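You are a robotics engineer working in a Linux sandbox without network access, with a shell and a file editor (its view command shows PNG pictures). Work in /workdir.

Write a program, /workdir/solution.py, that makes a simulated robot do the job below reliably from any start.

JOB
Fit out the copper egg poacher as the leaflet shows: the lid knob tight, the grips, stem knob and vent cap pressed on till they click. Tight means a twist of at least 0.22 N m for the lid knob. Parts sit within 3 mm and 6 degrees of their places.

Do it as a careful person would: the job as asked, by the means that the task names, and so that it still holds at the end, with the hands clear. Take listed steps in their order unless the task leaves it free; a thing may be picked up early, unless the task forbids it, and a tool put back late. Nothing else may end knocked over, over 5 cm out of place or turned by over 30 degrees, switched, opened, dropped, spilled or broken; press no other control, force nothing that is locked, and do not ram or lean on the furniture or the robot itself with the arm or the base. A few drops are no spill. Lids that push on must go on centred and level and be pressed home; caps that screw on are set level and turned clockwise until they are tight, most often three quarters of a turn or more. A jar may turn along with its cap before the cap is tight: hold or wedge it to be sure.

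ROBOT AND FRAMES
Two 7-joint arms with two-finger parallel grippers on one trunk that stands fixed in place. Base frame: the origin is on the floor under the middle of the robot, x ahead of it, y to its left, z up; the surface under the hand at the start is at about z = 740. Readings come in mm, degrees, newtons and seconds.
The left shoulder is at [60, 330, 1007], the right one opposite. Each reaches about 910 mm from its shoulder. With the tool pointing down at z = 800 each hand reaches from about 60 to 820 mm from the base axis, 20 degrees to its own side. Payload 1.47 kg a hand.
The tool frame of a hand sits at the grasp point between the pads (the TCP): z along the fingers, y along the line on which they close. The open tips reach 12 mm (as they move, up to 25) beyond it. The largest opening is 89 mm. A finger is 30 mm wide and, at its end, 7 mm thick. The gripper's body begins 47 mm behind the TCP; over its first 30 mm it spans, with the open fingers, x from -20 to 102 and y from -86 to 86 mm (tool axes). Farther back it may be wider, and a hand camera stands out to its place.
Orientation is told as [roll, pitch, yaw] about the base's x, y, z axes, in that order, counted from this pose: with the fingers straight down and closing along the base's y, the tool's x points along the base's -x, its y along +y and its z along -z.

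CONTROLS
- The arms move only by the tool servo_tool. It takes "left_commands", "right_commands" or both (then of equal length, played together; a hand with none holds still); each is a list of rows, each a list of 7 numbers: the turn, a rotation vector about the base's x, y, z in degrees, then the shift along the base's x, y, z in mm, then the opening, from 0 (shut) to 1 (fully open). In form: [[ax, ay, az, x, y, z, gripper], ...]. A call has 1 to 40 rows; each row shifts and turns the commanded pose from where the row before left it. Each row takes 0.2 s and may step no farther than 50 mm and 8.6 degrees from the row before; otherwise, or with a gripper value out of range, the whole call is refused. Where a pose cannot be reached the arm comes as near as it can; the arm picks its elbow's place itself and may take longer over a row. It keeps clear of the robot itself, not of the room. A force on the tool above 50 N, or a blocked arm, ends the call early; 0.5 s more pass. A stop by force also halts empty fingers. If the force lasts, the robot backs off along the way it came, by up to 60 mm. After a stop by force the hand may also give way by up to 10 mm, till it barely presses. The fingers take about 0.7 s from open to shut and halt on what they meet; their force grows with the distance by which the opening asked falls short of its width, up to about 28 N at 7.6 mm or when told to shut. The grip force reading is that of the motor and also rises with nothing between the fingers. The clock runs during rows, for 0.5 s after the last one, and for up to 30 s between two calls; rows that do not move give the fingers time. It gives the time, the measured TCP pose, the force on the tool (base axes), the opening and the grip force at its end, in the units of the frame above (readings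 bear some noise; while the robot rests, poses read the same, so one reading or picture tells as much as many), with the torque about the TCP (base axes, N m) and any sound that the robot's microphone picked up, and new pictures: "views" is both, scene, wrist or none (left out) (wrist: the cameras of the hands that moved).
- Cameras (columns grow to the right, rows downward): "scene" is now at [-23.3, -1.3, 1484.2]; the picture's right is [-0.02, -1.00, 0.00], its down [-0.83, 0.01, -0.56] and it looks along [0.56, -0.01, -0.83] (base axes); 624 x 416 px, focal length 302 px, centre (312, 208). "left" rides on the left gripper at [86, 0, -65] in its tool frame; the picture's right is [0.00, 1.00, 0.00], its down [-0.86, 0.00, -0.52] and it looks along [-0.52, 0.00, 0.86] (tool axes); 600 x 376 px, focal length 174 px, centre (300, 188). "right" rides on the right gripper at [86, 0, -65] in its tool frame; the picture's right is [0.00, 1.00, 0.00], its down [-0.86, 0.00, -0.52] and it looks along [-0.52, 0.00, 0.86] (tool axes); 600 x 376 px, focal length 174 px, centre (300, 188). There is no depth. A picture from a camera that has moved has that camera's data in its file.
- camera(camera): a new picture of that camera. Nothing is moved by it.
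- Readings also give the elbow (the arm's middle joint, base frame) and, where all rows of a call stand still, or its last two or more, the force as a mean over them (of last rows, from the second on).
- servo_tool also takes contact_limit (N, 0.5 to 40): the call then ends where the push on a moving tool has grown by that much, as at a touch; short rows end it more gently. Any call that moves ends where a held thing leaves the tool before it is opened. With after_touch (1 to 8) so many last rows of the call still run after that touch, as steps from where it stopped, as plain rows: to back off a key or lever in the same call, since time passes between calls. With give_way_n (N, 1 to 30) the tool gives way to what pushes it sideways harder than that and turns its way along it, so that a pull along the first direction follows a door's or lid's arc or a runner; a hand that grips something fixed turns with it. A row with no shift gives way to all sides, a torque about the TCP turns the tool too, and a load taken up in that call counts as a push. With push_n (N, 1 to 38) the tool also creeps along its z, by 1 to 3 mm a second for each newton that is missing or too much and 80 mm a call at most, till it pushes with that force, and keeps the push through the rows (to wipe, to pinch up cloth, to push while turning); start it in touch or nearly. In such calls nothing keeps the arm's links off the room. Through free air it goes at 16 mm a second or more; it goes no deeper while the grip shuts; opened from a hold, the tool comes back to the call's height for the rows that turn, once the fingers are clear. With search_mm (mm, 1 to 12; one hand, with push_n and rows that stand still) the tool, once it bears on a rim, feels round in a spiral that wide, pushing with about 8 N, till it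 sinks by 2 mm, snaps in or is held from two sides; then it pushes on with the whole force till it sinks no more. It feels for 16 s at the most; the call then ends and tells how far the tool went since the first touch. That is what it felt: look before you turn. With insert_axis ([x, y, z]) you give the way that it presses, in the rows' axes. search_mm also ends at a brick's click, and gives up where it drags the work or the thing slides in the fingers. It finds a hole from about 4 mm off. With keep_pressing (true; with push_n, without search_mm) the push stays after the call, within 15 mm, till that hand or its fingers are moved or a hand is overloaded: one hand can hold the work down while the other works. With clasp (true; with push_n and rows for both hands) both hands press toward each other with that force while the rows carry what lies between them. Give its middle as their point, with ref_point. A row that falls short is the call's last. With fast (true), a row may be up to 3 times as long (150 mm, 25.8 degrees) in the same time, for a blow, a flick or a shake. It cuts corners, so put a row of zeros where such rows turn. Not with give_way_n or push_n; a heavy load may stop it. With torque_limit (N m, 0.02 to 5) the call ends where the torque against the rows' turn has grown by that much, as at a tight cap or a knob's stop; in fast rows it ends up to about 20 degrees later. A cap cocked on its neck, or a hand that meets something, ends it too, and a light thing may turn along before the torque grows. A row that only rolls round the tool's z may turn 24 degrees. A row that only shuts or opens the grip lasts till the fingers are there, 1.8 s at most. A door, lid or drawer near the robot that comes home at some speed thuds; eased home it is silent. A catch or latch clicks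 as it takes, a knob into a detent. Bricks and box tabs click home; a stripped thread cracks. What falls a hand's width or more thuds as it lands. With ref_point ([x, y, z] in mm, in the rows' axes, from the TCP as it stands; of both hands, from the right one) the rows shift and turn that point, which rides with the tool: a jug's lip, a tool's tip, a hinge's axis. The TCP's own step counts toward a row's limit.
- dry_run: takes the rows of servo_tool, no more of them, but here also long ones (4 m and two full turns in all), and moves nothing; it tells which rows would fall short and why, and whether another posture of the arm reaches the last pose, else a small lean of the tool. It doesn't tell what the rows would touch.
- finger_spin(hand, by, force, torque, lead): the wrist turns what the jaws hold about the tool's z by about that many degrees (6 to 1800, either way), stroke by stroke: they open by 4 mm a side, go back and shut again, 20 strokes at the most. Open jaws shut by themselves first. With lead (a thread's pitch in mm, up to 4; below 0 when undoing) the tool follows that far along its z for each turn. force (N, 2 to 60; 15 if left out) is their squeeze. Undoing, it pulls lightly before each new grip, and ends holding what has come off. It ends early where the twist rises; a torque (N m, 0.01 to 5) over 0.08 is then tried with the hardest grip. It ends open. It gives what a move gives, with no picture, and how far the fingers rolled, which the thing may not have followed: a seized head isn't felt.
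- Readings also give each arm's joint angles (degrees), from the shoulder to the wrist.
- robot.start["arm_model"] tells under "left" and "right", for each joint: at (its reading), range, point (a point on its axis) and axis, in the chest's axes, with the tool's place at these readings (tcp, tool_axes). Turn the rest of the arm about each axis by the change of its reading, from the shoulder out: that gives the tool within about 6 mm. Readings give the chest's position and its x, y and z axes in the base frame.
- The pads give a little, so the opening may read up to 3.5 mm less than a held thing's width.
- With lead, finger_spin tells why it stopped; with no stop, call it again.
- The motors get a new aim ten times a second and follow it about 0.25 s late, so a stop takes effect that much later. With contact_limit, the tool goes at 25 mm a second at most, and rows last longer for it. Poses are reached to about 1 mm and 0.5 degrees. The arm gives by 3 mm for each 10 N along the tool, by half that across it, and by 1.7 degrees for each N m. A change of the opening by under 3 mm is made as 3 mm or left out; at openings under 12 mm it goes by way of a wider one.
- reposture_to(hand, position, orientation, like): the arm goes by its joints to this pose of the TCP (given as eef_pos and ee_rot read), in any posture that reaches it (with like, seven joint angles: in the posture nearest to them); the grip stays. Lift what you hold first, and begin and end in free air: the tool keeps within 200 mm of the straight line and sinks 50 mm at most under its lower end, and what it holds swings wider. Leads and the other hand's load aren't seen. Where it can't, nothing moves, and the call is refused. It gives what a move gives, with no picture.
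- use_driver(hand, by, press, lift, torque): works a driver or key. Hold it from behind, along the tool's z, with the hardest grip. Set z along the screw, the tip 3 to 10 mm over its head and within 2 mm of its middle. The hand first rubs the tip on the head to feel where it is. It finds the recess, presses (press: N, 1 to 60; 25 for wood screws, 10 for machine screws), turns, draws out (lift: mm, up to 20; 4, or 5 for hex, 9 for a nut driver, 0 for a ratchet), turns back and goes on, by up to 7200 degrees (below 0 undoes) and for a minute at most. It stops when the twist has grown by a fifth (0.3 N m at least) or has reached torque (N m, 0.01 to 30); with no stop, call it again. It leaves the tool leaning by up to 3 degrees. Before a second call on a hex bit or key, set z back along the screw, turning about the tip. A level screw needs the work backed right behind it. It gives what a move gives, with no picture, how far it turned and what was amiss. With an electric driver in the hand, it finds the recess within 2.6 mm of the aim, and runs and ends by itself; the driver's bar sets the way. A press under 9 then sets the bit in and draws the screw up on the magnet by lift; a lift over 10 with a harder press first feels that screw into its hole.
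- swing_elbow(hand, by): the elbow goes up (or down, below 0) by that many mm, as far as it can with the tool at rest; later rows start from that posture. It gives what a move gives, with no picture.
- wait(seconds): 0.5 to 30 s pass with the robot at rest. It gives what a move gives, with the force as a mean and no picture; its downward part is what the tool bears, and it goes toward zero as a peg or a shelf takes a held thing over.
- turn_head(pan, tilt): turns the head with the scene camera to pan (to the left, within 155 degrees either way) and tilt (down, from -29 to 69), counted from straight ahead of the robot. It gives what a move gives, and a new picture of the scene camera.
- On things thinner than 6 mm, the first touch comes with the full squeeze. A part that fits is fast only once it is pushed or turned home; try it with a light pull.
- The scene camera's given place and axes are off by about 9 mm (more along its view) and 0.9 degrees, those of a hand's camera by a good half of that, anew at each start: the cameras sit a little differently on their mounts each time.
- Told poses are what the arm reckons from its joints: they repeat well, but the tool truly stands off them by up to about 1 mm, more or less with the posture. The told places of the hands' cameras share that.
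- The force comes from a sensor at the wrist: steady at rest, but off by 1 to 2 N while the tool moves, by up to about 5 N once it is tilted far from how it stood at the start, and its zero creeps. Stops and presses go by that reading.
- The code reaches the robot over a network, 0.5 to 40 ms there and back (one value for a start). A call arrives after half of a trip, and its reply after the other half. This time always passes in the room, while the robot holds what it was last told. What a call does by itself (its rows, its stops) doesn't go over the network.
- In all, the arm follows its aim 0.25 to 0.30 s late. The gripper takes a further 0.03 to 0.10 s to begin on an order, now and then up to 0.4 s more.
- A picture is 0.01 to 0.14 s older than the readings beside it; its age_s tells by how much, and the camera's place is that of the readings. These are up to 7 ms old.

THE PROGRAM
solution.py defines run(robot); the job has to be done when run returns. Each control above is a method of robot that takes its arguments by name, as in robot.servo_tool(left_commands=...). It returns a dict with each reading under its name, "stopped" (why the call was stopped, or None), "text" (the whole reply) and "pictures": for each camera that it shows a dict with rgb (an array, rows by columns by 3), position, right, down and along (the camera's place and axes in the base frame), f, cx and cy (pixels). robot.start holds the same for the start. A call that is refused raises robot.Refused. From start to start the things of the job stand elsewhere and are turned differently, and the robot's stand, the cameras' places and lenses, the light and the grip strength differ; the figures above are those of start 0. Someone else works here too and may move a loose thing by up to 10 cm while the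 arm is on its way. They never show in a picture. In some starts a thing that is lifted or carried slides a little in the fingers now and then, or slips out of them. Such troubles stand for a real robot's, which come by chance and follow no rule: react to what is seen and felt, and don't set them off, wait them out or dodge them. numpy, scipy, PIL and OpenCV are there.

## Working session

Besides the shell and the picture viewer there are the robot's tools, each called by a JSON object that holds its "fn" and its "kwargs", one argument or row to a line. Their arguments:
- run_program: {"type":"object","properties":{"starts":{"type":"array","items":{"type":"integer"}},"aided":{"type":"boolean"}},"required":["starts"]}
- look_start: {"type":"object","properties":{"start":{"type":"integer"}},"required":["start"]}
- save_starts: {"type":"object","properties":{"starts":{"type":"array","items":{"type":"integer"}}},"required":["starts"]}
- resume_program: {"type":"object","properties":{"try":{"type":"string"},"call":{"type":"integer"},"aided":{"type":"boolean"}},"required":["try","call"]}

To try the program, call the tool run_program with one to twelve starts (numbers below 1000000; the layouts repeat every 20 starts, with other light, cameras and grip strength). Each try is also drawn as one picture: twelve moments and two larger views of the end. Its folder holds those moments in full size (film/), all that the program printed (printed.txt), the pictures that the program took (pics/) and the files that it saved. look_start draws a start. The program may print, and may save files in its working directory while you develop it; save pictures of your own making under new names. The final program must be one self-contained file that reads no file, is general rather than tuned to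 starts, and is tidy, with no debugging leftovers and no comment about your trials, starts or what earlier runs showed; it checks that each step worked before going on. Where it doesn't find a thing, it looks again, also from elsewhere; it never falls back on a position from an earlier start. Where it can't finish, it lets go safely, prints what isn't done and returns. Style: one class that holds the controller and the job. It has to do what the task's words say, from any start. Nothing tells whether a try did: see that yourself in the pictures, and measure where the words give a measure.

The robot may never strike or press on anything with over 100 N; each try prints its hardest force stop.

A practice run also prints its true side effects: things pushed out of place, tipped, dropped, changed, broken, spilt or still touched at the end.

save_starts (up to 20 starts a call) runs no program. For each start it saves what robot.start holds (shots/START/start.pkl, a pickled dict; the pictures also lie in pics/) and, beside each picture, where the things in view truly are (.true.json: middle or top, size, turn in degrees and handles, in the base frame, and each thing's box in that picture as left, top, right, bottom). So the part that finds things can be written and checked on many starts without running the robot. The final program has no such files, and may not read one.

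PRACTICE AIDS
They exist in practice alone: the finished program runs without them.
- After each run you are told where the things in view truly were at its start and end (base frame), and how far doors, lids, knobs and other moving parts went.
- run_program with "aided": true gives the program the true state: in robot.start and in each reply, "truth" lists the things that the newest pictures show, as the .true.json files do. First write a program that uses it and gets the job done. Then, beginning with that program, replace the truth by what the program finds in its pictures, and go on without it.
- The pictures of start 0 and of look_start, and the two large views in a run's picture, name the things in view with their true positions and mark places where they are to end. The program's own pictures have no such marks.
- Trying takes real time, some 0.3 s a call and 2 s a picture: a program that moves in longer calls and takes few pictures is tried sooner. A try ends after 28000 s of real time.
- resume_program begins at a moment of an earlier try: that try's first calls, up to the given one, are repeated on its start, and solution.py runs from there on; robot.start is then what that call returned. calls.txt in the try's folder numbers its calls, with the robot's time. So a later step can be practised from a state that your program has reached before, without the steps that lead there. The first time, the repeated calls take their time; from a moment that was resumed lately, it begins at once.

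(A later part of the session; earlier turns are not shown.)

```bash
cd /workdir; wc -l src/*; cat src/00_head.py src/10_motion.py
```

```text
   317 src/00_head.py
   294 src/10_motion.py
   208 src/20_vision.py
   284 src/30_survey.py
   200 src/35_hunt.py
   218 src/40_plan.py
   353 src/50_work.py
  1874 total
"""Fits out the copper egg poacher as its leaflet shows.

Lengths are in mm and angles in degrees, in the robot's base frame.  A thing's
pose is (x, y, z of its underside, yaw); that of a part that doesn't stand on
the table goes on with its tilt, as a rotation vector about x and y.
"""
import contextlib
import itertools
import math
from types import SimpleNamespace as Record

import cv2
import numpy as np
from scipy.ndimage import gaussian_filter1d, map_coordinates
from scipy.spatial.transform import Rotation

SIDES = {"left": 1, "right": -1}
TABLE = 740.0
FULL_OPEN = 88.8
UP = np.array([0.0, 0.0, 1.0])
FINGERS_DOWN = np.diag([-1.0, 1.0, -1.0])
PLUMB = (0.0, 0.0)


def wrap(angle, period=360.0):
    return (angle + period / 2) % period - period / 2


def heading(angle):
    return np.array([math.cos(math.radians(angle)), math.sin(math.radians(angle)), 0.0])


def bearing(vector):
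    return math.degrees(math.atan2(vector[1], vector[0]))


def apart(a, b):
    return math.hypot(a[0] - b[0], a[1] - b[1])


def tool_axes(yaw, lean=PLUMB):
    """The axes of a hand that leans: by a pitch about the line on which it closes, and by a slope of that line."""
    return Rotation.from_euler("yxz", [*lean, yaw], degrees=True).as_matrix() @ FINGERS_DOWN


def attitude(pose):
    """A thing's axes, as columns."""
    c, s, _ = heading(pose[3])
    turn = np.array([[c, -s, 0], [s, c, 0], [0, 0, 1]])
    return turn if len(pose) == 4 else cv2.Rodrigues(np.radians([pose[4], pose[5], 0.0]))[0] @ turn


def tilted_pose(place, axes):
    """The pose of a thing at a place, with these axes."""
    tilt = math.degrees(math.acos(np.clip(axes[2, 2], -1, 1))) * heading(bearing(axes[:, 2]) + 90)[:2]
    return np.r_[place, bearing(attitude([0, 0, 0, 0, *tilt]).T @ axes[:, 0]), tilt]


def tilt_of(pose):
    return np.linalg.norm(pose[4:])


def placed(points, pose):
    """Points of a thing's own frame in the base frame."""
    return np.asarray(points, float) @ attitude(pose).T + pose[:3]


def within(frame, local):
    """A pose that is given in a thing's own frame, in the base frame."""
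    return np.r_[placed(local[:3], frame), frame[3] + local[3]]


def relative(frame, pose):
    return within([0, 0, 0, -frame[3]], pose - [*frame[:3], 0])


def without(things, *others):
    return [thing for thing in things if not any(thing is other for other in others)]


def loose_thing(what, pose):
    return Record(kind=what, pose=pose, base=None, shuns=None, sightings=[], shapes=what.body + what.marks)


def standing(thing):
    return len(thing.pose) == 4


def raised(pose):
    return pose[2] > TABLE + 5


def posts_of(thing):
    """Upright cylinders (x, y, top, radius) that cover a thing, however it lies."""
    posts, axis = thing.kind.posts, attitude(thing.pose)[:, 2]
    middles, halves, radii = placed(posts[:, :3] * [1, 1, 0.5], thing.pose), posts[:, 2] / 2, posts[:, 3]
    slant = math.hypot(*axis[:2])
    return np.c_[middles[:, :2], middles[:, 2] + halves * abs(axis[2]) + radii * slant, radii + halves * slant]


def gaps_to(posts, points):
    """How far each point is from each upright cylinder."""
    offset = points[..., None, :] - posts[:, :3]
    return np.maximum(np.hypot(offset[..., 0], offset[..., 1]) - posts[:, 3], offset[..., 2])


def middle_of(thing):
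    return placed(thing.kind.spot[0] * UP, thing.pose)


def top_of(thing):
    return np.r_[thing.pose[:2], posts_of(thing)[:, 2].max()]


def fingertip(opening):
    """How far the fingertips reach beyond the TCP: the linkage swings them forward as it shuts."""
    return math.sqrt(55 ** 2 - (opening / 2 - 9) ** 2) - 30


def hand_outline(opening, spacing=30.0):
    """Points on the outside of a hand, in its tool frame."""
    def span(low, high):
        return np.linspace(low, high, math.ceil((high - low) / spacing) + 1)

    finger = [(0, 0), (0, 7), (7, 7), (15, 7), (16, 13), (23, 13), (30, 13), (38, 21), (47, 31), (56, 41), (75, 41)]
    fingers = [(x, side * (opening / 2 + out), fingertip(opening) - back)
               for side in (-1, 1) for back, out in finger for x in span(-16, 16)]
    return np.vstack([fingers, box(span(-20, 102), span(-46, 46), [-47]), box((-42, 30, 106), (-50, 0, 50), (-80, -130)),
                      rings((50, -190), (50, -260), count=8)])


def held_as(grasp, tcp):
    """How a part sits in the fingers that shut on it there, in the tool's frame."""
    thing, tool, posts = grasp.thing, tool_axes(grasp.yaw, grasp.lean), grasp.thing.kind.posts
    offset, axes = (thing.pose[:3] - tcp) @ tool * [1, 0, 1], tool.T @ attitude(thing.pose)
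    hull = np.vstack([rings((radius, 0), (radius, top), at=(x, y), count=24) for x, y, top, radius in posts])
    return Record(thing=thing, grasp=grasp, width=grasp.width, offset=offset, axes=axes, clicked=False, engaged=False,
                  outline=offset + hull @ axes.T, discs=np.c_[offset + posts[:, :3] * [1, 1, 0] @ axes.T, posts[:, 3]])


@contextlib.contextmanager
def shunning(grasp):
    """Leaves a part to the other hand if this one fails to get to it."""
    grasp.thing.shuns = grasp.hand
    yield
    grasp.thing.shuns = None


def righting(up):
    """The pitch that best rights a part whose axis points this way in the hand, and the tilt that is left."""
    if abs(up[1]) > 0.2:
        return 0.0, 150.0
    needed = math.degrees(math.atan2(up[0], -up[2]))
    pitch = float(np.clip(needed, -34, 60))
    return pitch, abs(needed - pitch)


def ramp(values, zero, one):
    return np.clip((values - zero) / (one - zero), 0.0, 1.0)


def best_change(misfits, damping, scale, swell=0.5):
    """The change of some values that brings most misfits (in pixels) near zero, and the misfits then.

    Blur makes all edges look a little farther out or in, which is allowed for up to swell.
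    """
    now = misfits(np.zeros(len(damping)))
    slopes = np.array([misfits(step) - now for step in 0.01 * np.eye(len(damping))]).T / 0.01
    left, bias = now, 0.0
    for width in scale * np.array([8, 4, 3, 2, 1.5, 1, 1, 1, 1, 1]):
        weights = 1 / (1 + (left / width) ** 2)
        weighted = slopes.T * weights
        change = np.linalg.solve(weighted @ slopes + np.diag(np.square(damping)), -weighted @ (now - bias))
        bias = np.clip(np.average(now + slopes @ change, weights=weights), -swell, swell)
        left = now + slopes @ change - bias
    return change, left


def rings(*circles, at=(0.0, 0.0), count=72):
    """Points on level circles, each given by its radius and height."""
    a = np.linspace(0, 2 * math.pi, count, endpoint=False)
    return np.vstack([np.c_[at[0] + r * np.cos(a), at[1] + r * np.sin(a), np.full(count, z)] for r, z in circles])


def rounded(radius, top, bevel):
    """The circles of a cylinder's rounded upper edge."""
    return [(radius - bevel * (1 - math.cos(a)), top - bevel * (1 - math.sin(a))) for a in np.radians([0, 30, 60, 90])]


def box(xs, ys, zs):
    return np.array([(x, y, z) for x in xs for y in ys for z in zs], float)


def outline(colour, points, hole=False):
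    """A convex piece of a thing whose edge shows in a picture where that colour ends."""
    return Record(colour=colour, points=points, hole=hole)


def kind(name, colour, spot, posts, body=(), marks=(), signs=(), solid=None, bores=(), period=0, count=1):
    """What a sort of thing looks like.

    spot: a height, and the radii of a ring of its colour and of a ring around it.
    posts: upright cylinders (x, y, top, radius) that cover it.
    body, marks: its outlines that don't, and that do, show how it is turned.
    signs: a colour, points where it should be strong and points where it should be weak.
    solid: its outlines from all sides, where those above only hold from above.
    bores: the holes (x, y) in its underside, where nothing else tells that from its top.
    """
    solid = solid or [*body, *marks]
    return Record(name=name, colour=colour, spot=spot, posts=np.array(posts, float), body=list(body),
                  marks=list(marks), signs=signs, solid=solid, bores=bores, period=period, count=count,
                  points=np.vstack([shape.points for shape in solid]))


LUG, LUG_TOP, VENT = 112.0, 54.0, 42.0
PAN_BORE, PAN_FLOOR = 84.0, 4.0
HOLES = [48.2 * heading(a) for a in (45, 135, 225, 315)]
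GRIP_SHAPE = np.vstack([rings((3, 0.3), (4.9, 4.5), *rounded(4.9, 12.3, 1.8), at=(x, y), count=12)
                        for x in (-8.8, 8.8) for y in (-22.8, 22.8)])
TAB_EDGES = np.array([np.linspace((25, y, 28), (25, y, 41), 8) for y in (-7, 7)]
                     + [np.linspace((23.5, y, 41.7), (26.5, y, 41.7), 8) for y in (-7, 7)]
                     + [np.linspace((x, -7, 41.7), (x, 7, 41.7), 8) for x in (23.5, 26.5)])
LEAFLET = Record(width=420.0, top=262.0, depth=195.0, lean=math.radians(30), margin=5.0)
SHEET = np.array([(z * math.tan(LEAFLET.lean), side * LEAFLET.width / 2, z)
                  for side, z in ((-1, 0), (1, 0), (1, LEAFLET.top), (-1, LEAFLET.top))])

PAN = kind("pan", "grey", (66, 0, 86, 98, 107),
           [(0, 0, 66, 93)] + [(x, y, 69, 19) for x in (-LUG, LUG) for y in (-15, 15)],
           body=[outline("grey", rings((91.45, 66), (91.45, 64.6)))],
           marks=[outline("grey", box((86.3 * s, 121.9 * s), (-23.6, 23.6), (53, 53.7))) for s in (-1, 1)],
           signs=("grey", box((-118, -108, 108, 118), range(-21, 22, 6), [54]),
                  box((-112, 112), (-36, -28, 28, 36), [54])), period=180)
GRIP = kind("side grip", "black", (12, 0, 12, 35, 42), [(0, y, 15, 18) for y in (-14, 0, 14)],
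            marks=[outline("black", GRIP_SHAPE)],
            signs=("black", box((-10, 0, 10), (-25, -19, 19, 25), [10]), box((-20, 20), (-20, -10, 10, 20), [10])),
            bores=[(0, -15), (0, 15)], period=180, count=2)
RACK = kind("rack", "grey", (2, 0, 80, 88, 98), [(0, 0, 2, 84), (0, 0, 24, 7)],
            body=[outline("grey", rings((83.6, 1), (83.6, 2)))],
            marks=[outline("grey", rings((24.6, 1), at=hole, count=48), hole=True) for hole in HOLES],
            signs=("grey", np.vstack([rings((28, 2), at=hole, count=12) for hole in HOLES]),
                   np.vstack([rings((21, 2), at=hole, count=12) for hole in HOLES])), period=90)
STEM_KNOB = kind("stem knob", "blue", (9, 0, 8, 15, 21), [(0, 0, 14, 10)],
                 body=[outline("blue", rings((10, 0), *rounded(10, 14, 3)))], bores=[(0, 0)])
CUP = kind("egg cup", "grey", (24, 0, 26, 33, 40), [(0, 0, 26, 28), (25, 0, 42, 8)],
           body=[outline("grey", rings((28.1, 24.8), (28.1, 25.6)))],
           marks=[outline("light", box((23.5, 26.5), (-7, 7), [42]))],
           signs=("light", box([25], range(-6, 7, 2), [42]), box([25], range(-6, 7, 2), (27, 30))),
           solid=[outline("cream", rings((28.1, 24), (28.1, 25.6))), outline("cream", rings((18.2, 0.5), (23.6, 24))),
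                  outline(None, rings((21.7, 25.6))), outline(None, box((23.5, 26.5), (-7, 7), (25.6, 41.5)))],
           period=360, count=4)
LID = kind("lid", "copper", (12, 15, 75, 97, 106),
           [(0, 0, 10, 92), (0, 0, 18, 75), (0, 0, 24, 50), (0, 0, 44, 7), (VENT, 0, 31, 4)],
           body=[outline("grey", rings((91.5, 8.1))), outline("copper", rings((82.4, 8.8)))],
           marks=[outline("steel", rings((3, 22), (3, 30.5), at=(VENT, 0), count=24))],
           signs=("steel", rings((1.5, 30), (1, 26), at=(VENT, 0), count=6), rings((9, 24), at=(VENT, 0), count=12)),
           period=360)
COLLAR = kind("collar", "yellow", (8, 10, 19, 26, 32), [(0, 0, 9, 21)],
              body=[outline("yellow", rings((20.8, 0), (20.8, 8.5)))])
LID_KNOB = kind("lid knob", "black", (20, 0, 15, 25, 32), [(0, 0, 26, 17)],
                body=[outline("black", rings((11.5, 0), (16.9, 14.2), *rounded(16.9, 25.3, 2.7)))],
                solid=[outline("black", rings((10, 9), (16.9, 14.2), *rounded(16.9, 25.3, 2.7))),
                       outline("black", rings((11.5, 0), (9.5, 9)))])
VENT_CAP = kind("vent cap", "red", (9, 0, 6, 13, 19), [(0, 0, 14, 8)],
                body=[outline("red", rings((7.4, 0), *rounded(7.4, 13.7, 2.7)))], bores=[(0, 0)])
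KINDS = (PAN, LID, RACK, CUP, GRIP, LID_KNOB, COLLAR, STEM_KNOB, VENT_CAP)


def hold(width, tips, turn=None, out=0.0):
    """The way to hold a part while it is fitted.

    tips: the height of the fingertips on it.
    turn: of the hand against the part, or None for any.
    out: how far along the part's x the fingers are from its middle.
    """
    return Record(width=width, turn=turn, point=np.array([out, 0.0, tips]))


def pinch(width, height, span, across=None, out=0.0):
    """A place where a part can be pinched however it lies.

    span: how far the faces that the fingers meet reach up and down from that height.
    across: the axis of the part along which the fingers shut, or None for any square to its z.
    """
    return Record(width=width, span=span, across=across, point=np.array([out, 0.0, height]))


def step(what, base, places, held, pinches, entry, rest, fixing=None, seated=None):
    """A step of the leaflet.

    places: where the parts go, in the frame of the base that takes them.
    entry, rest: how far above its place a part first can touch anything, and where a light push leaves it.
    seated: its outlines that show once it is in place.
    """
    return Record(kind=what, base=base, places=np.array(places, float), hold=held, pinches=pinches, entry=entry,
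                  rest=rest, fixing=fixing, seated=seated or what.body + what.marks)


STEPS = (
    step(GRIP, PAN, [(LUG, 0, LUG_TOP, 0), (-LUG, 0, LUG_TOP, 0)], hold(56.2, 2, turn=0),
         [pinch(56.2, 6.5, 5, across=1), pinch(28, 6.5, 5, across=0)], 9, 0.8, "press"),
    step(RACK, PAN, [(0, 0, 42, 0)], hold(12.9, 4), [pinch(12.9, 8.5, 6)], 26, 0,
         seated=[outline(None, rings((24.6, 2), at=hole, count=48)) for hole in HOLES]),
    step(STEM_KNOB, RACK, [(0, 0, 16, 0)], hold(19.5, 2.3), [pinch(19.5, 6.8, 4.5)], 9, 1.1, "press"),
    step(CUP, RACK, [(*hole[:2], -21.4, bearing(hole)) for hole in HOLES], hold(14, 29, turn=0, out=18),
         [pinch(55.5, 25.2, 0), pinch(14, 35, 6, across=1, out=25)], 48, 0,
         seated=[outline(None, rings((28.1, 25.6))), outline(None, rings((21.7, 25.6)), hole=True)]),
    step(LID, PAN, [(0, 0, 60, 0), (0, 0, 60, 180)], hold(14, 25), [pinch(14, 30.5, 5)], 14, 0,
         seated=LID.body[1:] + LID.marks),
    step(COLLAR, LID, [(0, 0, 23.8, 0)], hold(41.7, 2), [pinch(41.7, 6.5, 2)], 21, 0),
    step(LID_KNOB, LID, [(0, 0, 33, 0)], hold(33.5, 10), [pinch(33.5, 19, 4)], 11, 3.8, "screw"),
    step(VENT_CAP, LID, [(VENT, 0, 24.3, 0)], hold(14.6, 2), [pinch(14.6, 6.8, 4.5)], 8, 1.2, "press"),
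)
STEP_OF = {each.kind.name: each for each in STEPS}
TIGHT, PITCH = 0.29, 1.1
NEAREST, FARTHEST = 245.0, 685.0


class PoacherJob:
    """The controller of the robot and the job."""
< truncated lines 329-371 >
...hand]
        chest = np.array(self.robot.start["chest position"])
        axis = np.array(model["axis"])
        axis /= np.linalg.norm(axis, axis=1)[:, None]
        return Record(at=np.array(model["at"]), axis=axis, point=np.array(model["point"]) + chest,
                      cross=np.array([np.cross(np.eye(3), a) for a in axis]), range=np.array(model["range"]),
                      tcp=np.array(model["tcp"]) + chest, tool=np.array(model["tool_axes"]).T)

    def forward(self, hand, joints):
        """The TCP, the tool's axes, and a point and the axis of each joint."""
        arm = self.arms[hand]
        turn, shift, points, axes = np.eye(3), np.zeros(3), [], []
        for axis, point, cross, angle in zip(arm.axis, arm.point, arm.cross, np.radians(joints - arm.at)):
            points.append(turn @ point + shift)
            axes.append(turn @ axis)
            bend = np.eye(3) + math.sin(angle) * cross + (1 - math.cos(angle)) * cross @ cross
            shift = shift + turn @ (point - bend @ point)
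            turn = turn @ bend
        return turn @ arm.tcp + shift, turn @ arm.tool, np.array(points), np.array(axes)

    def posture(self, hand, place, yaw, lean=PLUMB, roll_limit=162.0):
        """Joint angles for a pose with the elbow straight up, or None if it isn't well within reach."""
        arm, side, goal = self.arms[hand], SIDES[hand], tool_axes(yaw, lean)
        azimuth = bearing(place - arm.point[0])
        joints = np.array([-side * azimuth, 0, 0, 130, 0, 45, wrap(side * (yaw - azimuth) - 180)])
        moving = [0, 1, 3, 4, 5, 6]
        for _ in range(25):
            tcp, tool, points, axes = self.forward(hand, joints)
            error = np.r_[place - tcp, 150 * np.cross(tool.T, goal.T).sum(0)]
            if np.abs(error).max() < 0.03:
                joints[6] = wrap(joints[6])
                allowed = np.all((joints >= arm.range[:, 0]) & (joints <= arm.range[:, 1]))
                easy = 38 <= joints[3] <= 177 and abs(joints[6]) <= roll_limit and (lean is PLUMB or abs(joints[5]) > 12)
                return joints if allowed and easy else None
            jacobian = np.radians(np.vstack([np.cross(axes, tcp - points).T, 300 * axes.T]))[:, moving]
            change = np.linalg.solve(jacobian.T @ jacobian + 1e-3 * np.eye(6), jacobian.T @ error)
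            joints[moving] += change * min(1.0, 25 / np.abs(change).max())
        return None

    # ----------------------------------------------------------------- clearance

    def links(self, hand, joints):
        """Spheres (x, y, z, radius) that cover an arm from its foot to its hand."""
        tcp, tool, points, _ = self.forward(hand, joints)
        foot = np.r_[points[0][:2], TABLE]
        chain = [(foot, points[0], 70), (points[0], points[3], 75), (points[3], points[5], 60),
                 (points[6], tcp + tool @ [25, 0, -50], 90)]
        return np.array([np.r_[a + share * (b - a), radius]
                         for a, b, radius in chain for share in np.linspace(0, 1, 6)])

    def posts(self, skip=()):
        """Upright cylinders (x, y, top, radius) that cover the things on the table, and what may be one."""
        return np.vstack([[0, 0, 0, 0], *map(posts_of, without(self.things, *skip)), *self.suspects])

    def room(self, points, skip=()):
        """How far each point is from the leaflet and from the things on the table."""
        pans = without(self.fitted(PAN), *skip)
        gaps = gaps_to(self.posts([*skip, *pans]), points).min(-1)
        for pan in pans:
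            outside, inward = gaps_to(posts_of(pan), points), points - pan.pose[:3]
            hollow = np.minimum(PAN_BORE - np.hypot(inward[..., 0], inward[..., 1]), inward[..., 2] - PAN_FLOOR)
            gaps = np.minimum(gaps, np.minimum(np.maximum(outside[..., 0], hollow), outside[..., 1:].min(-1)))
        if self.leaflet is not None:
            offset = points - self.leaflet[:3]
            behind, across = offset @ heading(self.leaflet[3]), offset @ heading(self.leaflet[3] + 90)
            before = offset[..., 2] * math.sin(LEAFLET.lean) - behind * math.cos(LEAFLET.lean)
            outside = [np.abs(across) - LEAFLET.width / 2, offset[..., 2] - LEAFLET.top, before, behind - LEAFLET.depth]
            gaps = np.minimum(gaps, np.max(outside, 0) - LEAFLET.margin)
        return gaps

    def clearance(self, hand, joints, opening=None, skip=()):
        """The least gap between an arm, with what it holds, and everything else.

        With an opening it tells of a planned pose, for which the other arm will be parked.
        """
        tcp, tool, _, _ = self.forward(hand, joints)
        points = hand_outline(self.width(hand) if opening is None else opening)
        load = self.held[hand]
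        if load is not None:
            points, skip = np.vstack([points, load.outline]), (*skip, load.thing)
        points = tcp + points @ tool.T
        own = self.links(hand, joints)
        other = next(self.links(name, self.joints(name) if opening is None else self.parking[name])
                     for name in SIDES if name != hand)
        spheres = np.vstack([own[:6], other])
        to_arms = np.linalg.norm(points[:, None] - spheres[:, :3], axis=2) - spheres[:, 3]
        between = np.linalg.norm(own[6:18, None, :3] - other[:, :3], axis=2) - own[6:18, 3:] - other[:, 3]
        forearm = self.room(own[12:18, :3], skip) - own[12:18, 3]
        return min(self.room(points, skip).min(), to_arms.min(), between.min(), forearm.min())

    # -------------------------------------------------------------------- motion

    def note(self, hand, reply, aim=None):
        """Takes in the reply to a move, and whether the hand still has what it held."""
        self.now = reply
        self.aim[hand] = self.tcp(hand) if aim is None or reply["stopped"] else aim
        load = self.held[hand]
        if load is not None:
            load.clicked |= any(line.startswith("heard") and ("snap" in line or "click" in line)
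                                for line in reply["text"].splitlines())
            if not load.clicked and (self.width(hand) < load.width - 4 or "left the tool" in (reply["stopped"] or "")):
                self.lose(hand)
        return reply["stopped"]

    def lose(self, hand):
        load, self.held[hand] = self.held[hand], None
        self.forget(load.thing, self.tcp(hand))
        self.set_opening(hand, load.width + 12)
        self.servo(hand, 40 * UP)
        raise RuntimeError(f"the {load.thing.kind.name} slipped out of the {hand} hand")

    def play(self, hand, moves, **options):
        """Plays rows of a shift and a turn about the vertical; tells why the hand stopped, if it did."""
        grip = min(1.0, self.opening[hand] / FULL_OPEN)
        rows = [[0.0, 0.0, turn, x, y, z, grip] for x, y, z, turn in moves.tolist()]
        reply = self.robot.servo_tool(**{hand + "_commands": rows}, **options)
        return self.note(hand, reply, None if "push_n" in options else self.aim[hand] + moves[:, :3].sum(0))

    def servo(self, hand, shift=(0, 0, 0), turn=0.0, stride=15.0, pace=8.0, rest=0, **options):
        """Shifts and turns a hand in even rows, which some rows at rest may follow."""
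        count = min(40 - rest, max(1, math.ceil(np.linalg.norm(shift) / stride), math.ceil(abs(turn) / pace)))
        return self.play(hand, np.array([np.r_[shift, turn] / count] * count + [np.zeros(4)] * rest), **options)

    def feel_to(self, hand, place):
        """Goes slowly to a place, and stops at the first light touch."""
        shift = place - self.aim[hand]
        return self.servo(hand, shift, stride=max(1.0, np.linalg.norm(shift) / 24), contact_limit=3.5)

    def set_opening(self, hand, opening):
        if opening != self.opening[hand]:
            self.opening[hand] = opening
            self.servo(hand)

    def swing(self, hand, joints):
        """Goes to a posture by the joints."""
        tcp, tool, _, _ = self.forward(hand, joints)
        orientation = Rotation.from_matrix(tool @ FINGERS_DOWN).as_euler("xyz", degrees=True)
        reply = self.robot.reposture_to(hand=hand, position=tcp.tolist(), orientation=orientation.tolist(),
                                        like=joints.tolist())
        if self.note(hand, reply, tcp):
            raise RuntimeError(f"the {hand} arm was stopped: {reply['stopped']}")

    def way_is_clear(self, hand, stations):
        """Whether the arm keeps its distance all along a chain of postures."""
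        first, last = (self.clearance(hand, stations[i]) for i in (0, -1))
        start, goal = (self.forward(hand, stations[i])[0] for i in (0, -1))
        for a, b in zip(stations, stations[1:]):
            length = np.linalg.norm(self.forward(hand, a)[0] - self.forward(hand, b)[0])
            for share in np.linspace(0, 1, 3 + int(length / 25 + abs(a[6] - b[6]) / 15))[1:]:
                joints = a + share * (b - a)
                tcp = self.forward(hand, joints)[0]
                needed = min(18.0, first - 2 + apart(tcp, start) / 4, last - 2 + apart(tcp, goal) / 4)
                if self.clearance(hand, joints) < needed or tcp[2] < min(start[2], goal[2]) - 10:
                    return False
        return True

    def travel(self, hand, place, yaw, lean=PLUMB):
        """Goes through free air to a pose, by the lowest way that is clear."""
        goal = self.posture(hand, place, yaw, lean, roll_limit=172)
        if goal is None:
            raise RuntimeError(f"the {hand} hand can't reach {np.round(place)}")
        here, start, shoulder = self.tcp(hand), self.joints(hand), self.arms[hand].point[0]

        def station(over, height, like, reach):
            """The posture at a height over a point, drawn within the arm's reach."""
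            azimuth = bearing(over - shoulder)
            spot = shoulder + np.clip(apart(over, shoulder), 230, reach) * heading(azimuth)
            joints = self.posture(hand, np.r_[spot[:2], height], azimuth + 180)
            return None if joints is None else np.r_[joints[:6], like[6]]

        def routes():
            yield []
            for height in (820, 850, 880, 910, 940, 980, 1080):
                for reach in (720, 660, 560, 430):
                    rise = station(here, max(height, here[2]), start, reach)
                    fall = station(place, max(height, place[2]), goal, reach)
                    yield from ([rise], [fall], [rise, fall])

        for route in routes():
            if all(joints is not None for joints in route) and self.way_is_clear(hand, [start, *route, goal]):
                for joints in route:
                    if np.abs(joints - self.joints(hand)).max() > 1 and np.abs(joints - goal).max() > 1:
                        self.swing(hand, joints)
                self.swing(hand, goal)
                return
        raise RuntimeError(f"there is no clear way for the {hand} hand")

    def skim(self, hand, path, lean):
        """The lowest heights at which a hand and its load pass safely over everything along a path."""
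        load = self.held[hand]
        shape = np.vstack([np.pad(np.vstack([hand_outline(load.width), load.outline]), ((0, 0), (0, 1))), load.discs])
        posts, heights = self.posts([load.thing]), []
        for pose in path:
            points = shape[:, :3] @ tool_axes(pose[3], lean).T
            gaps = np.linalg.norm(points[:, None, :2] + pose[:2] - posts[:, :2], axis=2) - shape[:, 3:] - posts[:, 3]
            tops = np.where(gaps < 20, posts[:, 2], TABLE).max(1)
            heights.append((tops - points[:, 2]).max() + 12)
        heights[-1] = max(heights[-1], path[-1, 2])
        along = np.r_[0, np.cumsum(np.linalg.norm(np.diff(path, axis=0) * [1, 1, 0, 1], axis=1))]
        return (np.array(heights) - np.maximum(np.abs(along - along[:, None]) - 15, 0)).max(1)

    def carry(self, hand, place, yaw, lean=PLUMB):
        """Takes a part to a place in one sweep, and keeps it low on the way."""
        start, shoulder = np.r_[self.aim[hand], self.yaw(hand)], self.arms[hand].point[0]
        goal = self.posture(hand, place, yaw, lean, roll_limit=172)
        if goal is None:
            raise RuntimeError(f"the {hand} hand can't reach {np.round(place)}")
        azimuth, shares = bearing(start[:3] - shoulder), np.linspace(0, 1, 31)
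        sweep = wrap(bearing(place - shoulder) - azimuth)
        turn = sweep + SIDES[hand] * (goal[6] - self.joints(hand)[6])
        end = np.r_[place, start[3] + turn + wrap(yaw - start[3] - turn)]
        radii = np.linspace(apart(start, shoulder), apart(end, shoulder), len(shares))
        ways = []
        for bend in (0, 50, -50, 100, 170):
            path = np.linspace(start, end, len(shares))
            bent = np.clip(radii - bend * np.sin(math.pi * shares), min(NEAREST, radii.min()), max(FARTHEST, radii.max()))
            path[:, :2] = [(shoulder + radius * heading(azimuth + share * sweep))[:2] for radius, share in zip(bent, shares)]
            path[:, 2] = self.skim(hand, path, lean)
            rows = np.maximum(np.linalg.norm(np.diff(path[:, :3], axis=0), axis=1) / 40, np.abs(np.diff(path[:, 3])) / 8)
            ways.append((rows @ (path[1:, 2] - start[2] + 20), path, np.r_[0, np.cumsum(rows + 1e-6)]))
        for _, path, clock in sorted(ways, key=lambda way: way[0]):
            postures = [self.posture(hand, pose[:3], pose[3], lean, roll_limit=173) for pose in path]
            if all(joints is not None and self.clearance(hand, joints) > 6 for joints in postures[1:-1]):
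                ticks = np.linspace(0, clock[-1], math.ceil(clock[-1]) + 1)
                rise, fall = (np.linspace(a, b, math.ceil(abs(a[2] - b[2]) / 40) + 1)
                              for a, b in ((start, path[0]), (path[-1], end)))
                moves = np.diff([*rise, *np.transpose([np.interp(ticks, clock, part) for part in path.T]), *fall], axis=0)
                for first in range(0, len(moves), 40):
                    if self.play(hand, moves[first:first + 40]):
                        raise RuntimeError(f"the {hand} arm was stopped: {self.now['stopped']}")
                return
        self.hoist(hand, place, yaw, lean)

    def hoist(self, hand, place, yaw, lean):
        """Lifts a part clear of everything around it, and takes it to a pose."""
        grasp = self.held[hand].grasp
        height = self.skim(hand, np.r_[self.tcp(hand), grasp.yaw][None], grasp.lean)[0]
        if self.servo(hand, (height + 15 - self.tcp(hand)[2]) * UP, stride=8):
            raise RuntimeError(f"the {hand} arm was stopped: {self.now['stopped']}")
        self.travel(hand, place, yaw, lean)

    def park(self, hand):
        """Takes an arm out of the way of the other one and of the head camera."""
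        place = self.forward(hand, self.parking[hand])[0]
        if np.linalg.norm(self.tcp(hand) - place) > 20:
            self.travel(hand, place, 120 * SIDES[hand])

    def make_way_for(self, hand):
        self.park("left" if hand == "right" else "right")
```

```bash
cd /workdir; cat src/20_vision.py
```

```text
    # ------------------------------------------------------------------ pictures

    def snap(self, camera):
        return self.develop(camera, self.robot.camera(camera=camera)["pictures"][camera])

    def develop(self, camera, picture):
        """A picture with its camera, its colours against the table's, and the part that the hand hides."""
        left, _, right = np.linalg.svd([picture["right"], picture["down"], picture["along"]])
        view = Record(camera=camera, rgb=picture["rgb"].astype(np.float32), f=picture["f"], axes=left @ right,
                      origin=np.array(picture["position"], float),
                      centre=np.array([picture["cx"], picture["cy"]]) - 0.5)
        view.open = np.ones(view.rgb.shape[:2], np.uint8)
        if camera in SIDES:
            self.mask_hand(view)
        logs = np.log(cv2.GaussianBlur(view.rgb, (0, 0), 0.7) + 8)
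        pixels, seen = self.pixels(view, box(range(150, 900, 10), range(-600, 600, 10), [TABLE]))
        samples = logs[tuple(pixels[seen].round().astype(int).T[::-1])]
        bluish = samples[(samples[:, 2] - samples[:, 0] > 0.13) & (samples[:, 2] - samples[:, 1] > 0.05)]
        if len(bluish) >= 60 or camera not in self.table_colour:
            self.table_colour[camera] = np.median(np.c_[bluish[:, ::2] - bluish[:, 1:2], bluish[:, 1]], 0)
        red, blue, light = (logs[..., 0] - logs[..., 1], logs[..., 2] - logs[..., 1], logs[..., 1])
        red, blue, light = (values - float(usual) for values, usual in zip((red, blue, light), self.table_colour[camera]))
        warm = red - blue
        vivid = ramp(warm, 0.6, 0.9)
        hue = np.degrees(np.arctan2(-blue - 0.1, red - 0.1))
        grey = ramp(warm, 0.08, 0.24) * (1 - vivid)
        view.colours = {
            "light": light,
            "table": 1 - ramp(np.maximum(np.abs(warm + 0.03) - 0.03, np.abs(red + blue)), 0.1, 0.22),
            "grey": grey,
            "cream": ramp(-blue, 0.08, 0.33) * (1 - vivid),
            "black": np.maximum(0.5 * grey, ramp(light, -0.4, -1.1)) * ramp(warm, 0.7, 0.45),
            "steel": 1 - vivid,
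            "white": ramp(warm, 0.08, 0.24) * ramp(light, 0.0, 0.35),
            "blue": ramp(-warm, 0.15, 0.5),
            "red": vivid * ramp(hue, 30, 18),
            "copper": vivid * ramp(hue, 15, 27) * ramp(hue, 66, 56),
            "yellow": vivid * ramp(hue, 52, 64),
        }
        return view

    def mask_hand(self, view):
        hand = view.camera
        half, tip = self.width(hand) / 2, fingertip(self.width(hand))
        pieces = [piece * [1, side, 1] for side in (-1, 1) for piece in (
            box((-15, 15), (half, half + 13), (tip, tip - 38)),
            np.vstack([box((-18, 18), (half - 2, half + 22), [tip - 34]), box((-22, 22), (5, half + 44), [-50])]))]
        if self.held[hand] is not None:
            pieces.append(self.held[hand].outline)
        margin = 3 if self.mounts[hand].any() else 18
        for piece in pieces:
            hull = cv2.convexHull(self.project(view, self.tcp(hand) + piece @ self.axes(hand).T).astype(np.int32))
            cv2.fillConvexPoly(view.open, hull, 0)
            cv2.polylines(view.open, [hull], True, 0, 2 * margin)

    def lens(self, view, change=()):
        """Where a camera truly is and how it is turned, given how it sits on its mount and a change of that."""
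        mount = self.mounts[view.camera] + np.pad(change, (0, 6 - len(change)))
        return view.origin + mount[:3] @ view.axes, cv2.Rodrigues(np.radians(mount[3:]))[0] @ view.axes

    def project(self, view, points, change=()):
        origin, axes = self.lens(view, change)
        local = (points - origin) @ axes.T
        return view.centre + view.f * local[..., :2] / np.maximum(local[..., 2:], 1.0)

    def under(self, view, pixels):
        """The points of the table's plane that these pixels show."""
        origin, axes = self.lens(view)
        rays = (pixels - view.centre) / view.f @ axes[:2] + axes[2]
        return origin + rays * (TABLE - origin[2]) / np.minimum(rays[..., 2:], -0.1)

    def pixels(self, view, points):
        """Where points fall in a picture, and which of them it shows, at not too flat an angle."""
        pixels, rays = self.project(view, points), view.origin - points
        return pixels, self.shown(view.open, pixels) & (rays[..., 2] > 0.48 * np.linalg.norm(rays, axis=-1))

    @staticmethod
    def shown(mask, pixels):
        corner = np.array(mask.shape[::-1]) - 4
        columns, rows = np.moveaxis(np.clip(pixels, 0, corner).astype(int), -1, 0)
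        return np.all((pixels > 3) & (pixels < corner), -1) & (mask[rows, columns] > 0)

    @staticmethod
    def sample(image, pixels):
        return map_coordinates(image, [pixels[..., 1], pixels[..., 0]], order=1, mode="nearest")

    # --------------------------------------------------------------- model fitting

    def trace(self, view, shape, pose, others=()):
        """Points round a shape's outline in a picture: in its own frame, in pixels, and their normals."""
        corners = self.project(view, placed(shape.points, pose))
        hull = cv2.convexHull(corners.astype(np.float32), returnPoints=False)[:, 0]
        sides = corners[np.roll(hull, -1)] - corners[hull]
        lengths = np.maximum(np.linalg.norm(sides, axis=1), 1e-9)
        along = np.linspace(0, lengths.sum(), int(np.clip(lengths.sum() / 1.5, 16, 240)), endpoint=False)
        side = np.searchsorted(np.cumsum(lengths), along, side="right")
        share = ((along - np.cumsum(lengths)[side]) / lengths[side] + 1)[:, None]
        points = shape.points[hull[side]] * (1 - share) + shape.points[np.roll(hull, -1)[side]] * share
        pixels, keep = self.pixels(view, placed(points, pose))
        normals = (sides / lengths[:, None])[side] @ [[0, -1], [1, 0]]
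        for other in others:
            if other is not shape and other.colour == shape.colour and not (other.hole or shape.hole):
                cover = cv2.convexHull(self.project(view, placed(other.points, pose)).astype(np.float32))[:, 0]
                outward = (np.roll(cover, -1, 0) - cover) @ [[0, -1], [1, 0]]
                outward /= np.maximum(np.linalg.norm(outward, axis=1), 1e-9)[:, None]
                keep &= (pixels @ outward.T - (cover * outward).sum(1)).max(1) > 1.0
        return points[keep], pixels[keep], normals[keep] * (-1 if shape.hole else 1)

    def match(self, view, shapes, pose, window):
        """Pairs the outlines of a thing with the nearest edges in a picture."""
        offsets = np.arange(-window - 3, window + 3.01, 0.25)
        pairs, sought = [(np.zeros((0, 3)), np.zeros((0, 2)), np.zeros((0, 2)))], 0
        for shape in shapes:
            points, pixels, normals = self.trace(view, shape, pose, shapes)
            if not len(points):
                continue
            across = pixels[:, None] + offsets[:, None] * normals[:, None]
            profile = np.stack([self.sample(view.rgb[..., c], across) for c in range(3)], -1)
            slope = 4 * gaussian_filter1d(profile, 2.5, axis=1, order=1)
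            each = np.arange(len(points))
            if shape.colour is None:
                steep = np.linalg.norm(slope, axis=-1) * (np.abs(offsets) <= window)
                good = steep.max(1) > 3
            else:
                fall = -4 * gaussian_filter1d(self.sample(view.colours[shape.colour], across), 3, axis=1, order=1)
                border = 12 + fall[:, 12:-12].argmax(1)
                good = fall[each, border] > 0.12
                contrast = profile[each, border + 8] - profile[each, border - 5]
                steep = np.maximum(np.einsum("ijc,ic->ij", slope, contrast), 0)
                steep[np.abs(offsets - offsets[border][:, None]) > 2] = 0
            peak = np.clip(steep.argmax(1), 1, len(offsets) - 2)
            before, top, after = (steep[each, peak + k] for k in (-1, 0, 1))
            good &= (before > 0) & (after > 0)
            offset = offsets[peak] + 0.125 * (before - after) / np.minimum(before - 2 * top + after, -1e-6)
            pairs.append((points[good], normals[good], (pixels + offset[:, None] * normals)[good]))
            sought += len(points)
        points, normals, edges = (np.vstack(column) for column in zip(*pairs))
        return Record(view=view, points=points, normals=normals, edges=edges, sought=sought)

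    def misfit(self, match, pose, change=()):
        return ((self.project(match.view, placed(match.points, pose), change) - match.edges) * match.normals).sum(1)

    def fit(self, views, shapes, pose, windows=(4, 2, 1.5), free=(1, 1, 0, 1), align=False):
        """Moves a thing's model onto its edges; gives the pose and the share of the outline that bears it out.

        With align, pictures from opposite sides are also brought to agree, by a shift of the camera on its mount.
        """
        pose, size = np.array(pose, float), len(pose)
        free = np.r_[np.pad(free, (0, size - len(free))), [align and len(views) > 1] * 3].astype(float)
        origins, score = [view.origin for view in views], 0.0
        for window in windows:
            matches = [self.match(view, shapes, pose, window) for view in views]
            if sum(len(match.points) for match in matches) < 8:
                score = 0.0
                break
            change, left = best_change(
                lambda change: np.concatenate([self.misfit(match, pose + (free * change)[:size], (free * change)[size:])
                                               for match in matches]),
                [0.05, 0.05, 0.15] + [0.05] * (size - 3) + [0.5, 0.5, 1.0], 0.2 * window)
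            pose = pose + (free * change)[:size]
            for view in views:
                view.origin = view.origin + (free * change)[size:] @ view.axes
            score = np.sum(np.abs(left) < 0.8) / max(sum(match.sought for match in matches), 16)
        if score < 0.4 or np.linalg.norm(views[0].origin - origins[0]) > 7:
            for view, origin in zip(views, origins):
                view.origin = origin
            return pose, min(score, 0.4)
        return pose, score

    def find_turn(self, views, what, pose):
        """Tries all turns of a thing for the one at which its signs stand out best."""
        colour, strong, weak = what.signs
        yaws = np.arange(0.0, what.period, 3.0)
        points = np.array([placed(np.vstack([strong, weak]), np.r_[pose[:3], yaw]) for yaw in yaws])
        evidence = np.zeros(len(yaws))
        for view in views:
            pixels, seen = self.pixels(view, points)
            values = self.sample(view.colours[colour], pixels) * seen
            means = [values[:, part].sum(1) / np.maximum(seen[:, part].sum(1), 1)
                     for part in (slice(len(strong)), slice(len(strong), None))]
            evidence += (means[0] - means[1]) * seen.mean(1) ** 2
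        return np.r_[pose[:3], yaws[evidence.argmax()]]

    def find_tab(self, views, pose):
        """Tries all turns of a cup for the one at which the edges of its tab show best, be they light or dark."""
        poses = pose + np.arange(0, 360, 1.5)[:, None] * np.eye(len(pose))[3]
        points, evidence = np.array([placed(TAB_EDGES, each) for each in poses]), 0.0
        for view in views:
            down, right = np.gradient(cv2.GaussianBlur(view.colours["light"], (0, 0), 0.6))
            steps = (right + 1j * down) ** 2 / (right ** 2 + down ** 2 + 0.03 ** 2) * view.open
            pixels = self.project(view, points)
            spans = (pixels[..., -1, :] - pixels[..., 0, :]) @ [1, -1j]
            along = self.sample(steps, pixels[..., 1:-1, :]).mean(-1) * spans ** 2 / (np.abs(spans) + 1e-6)
            evidence -= along.real @ [1, 1, 1, 1, 0.5, 0.5]
        return poses[gaussian_filter1d(evidence, 1, mode="wrap").argmax()]

    def locate(self, views, what, pose, lift=False, align=False):
        """The pose of a thing that lies about there, turned any way."""
        windows = (9, 4, 2, 1.5) if what.spot[2] > 50 else (5, 3, 2, 1.5)
        if what.body:
            pose, score = self.fit(views, what.body, pose, windows[:2], (1, 1, lift, 0), align)
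            if score < 0.25:
                return pose, score
            windows = windows[1:]
        if what.period:
            pose = self.find_turn(views, what, pose)
        return self.fit(views, what.body + what.marks, pose, windows, (1, 1, lift, what.period > 0), align)
```

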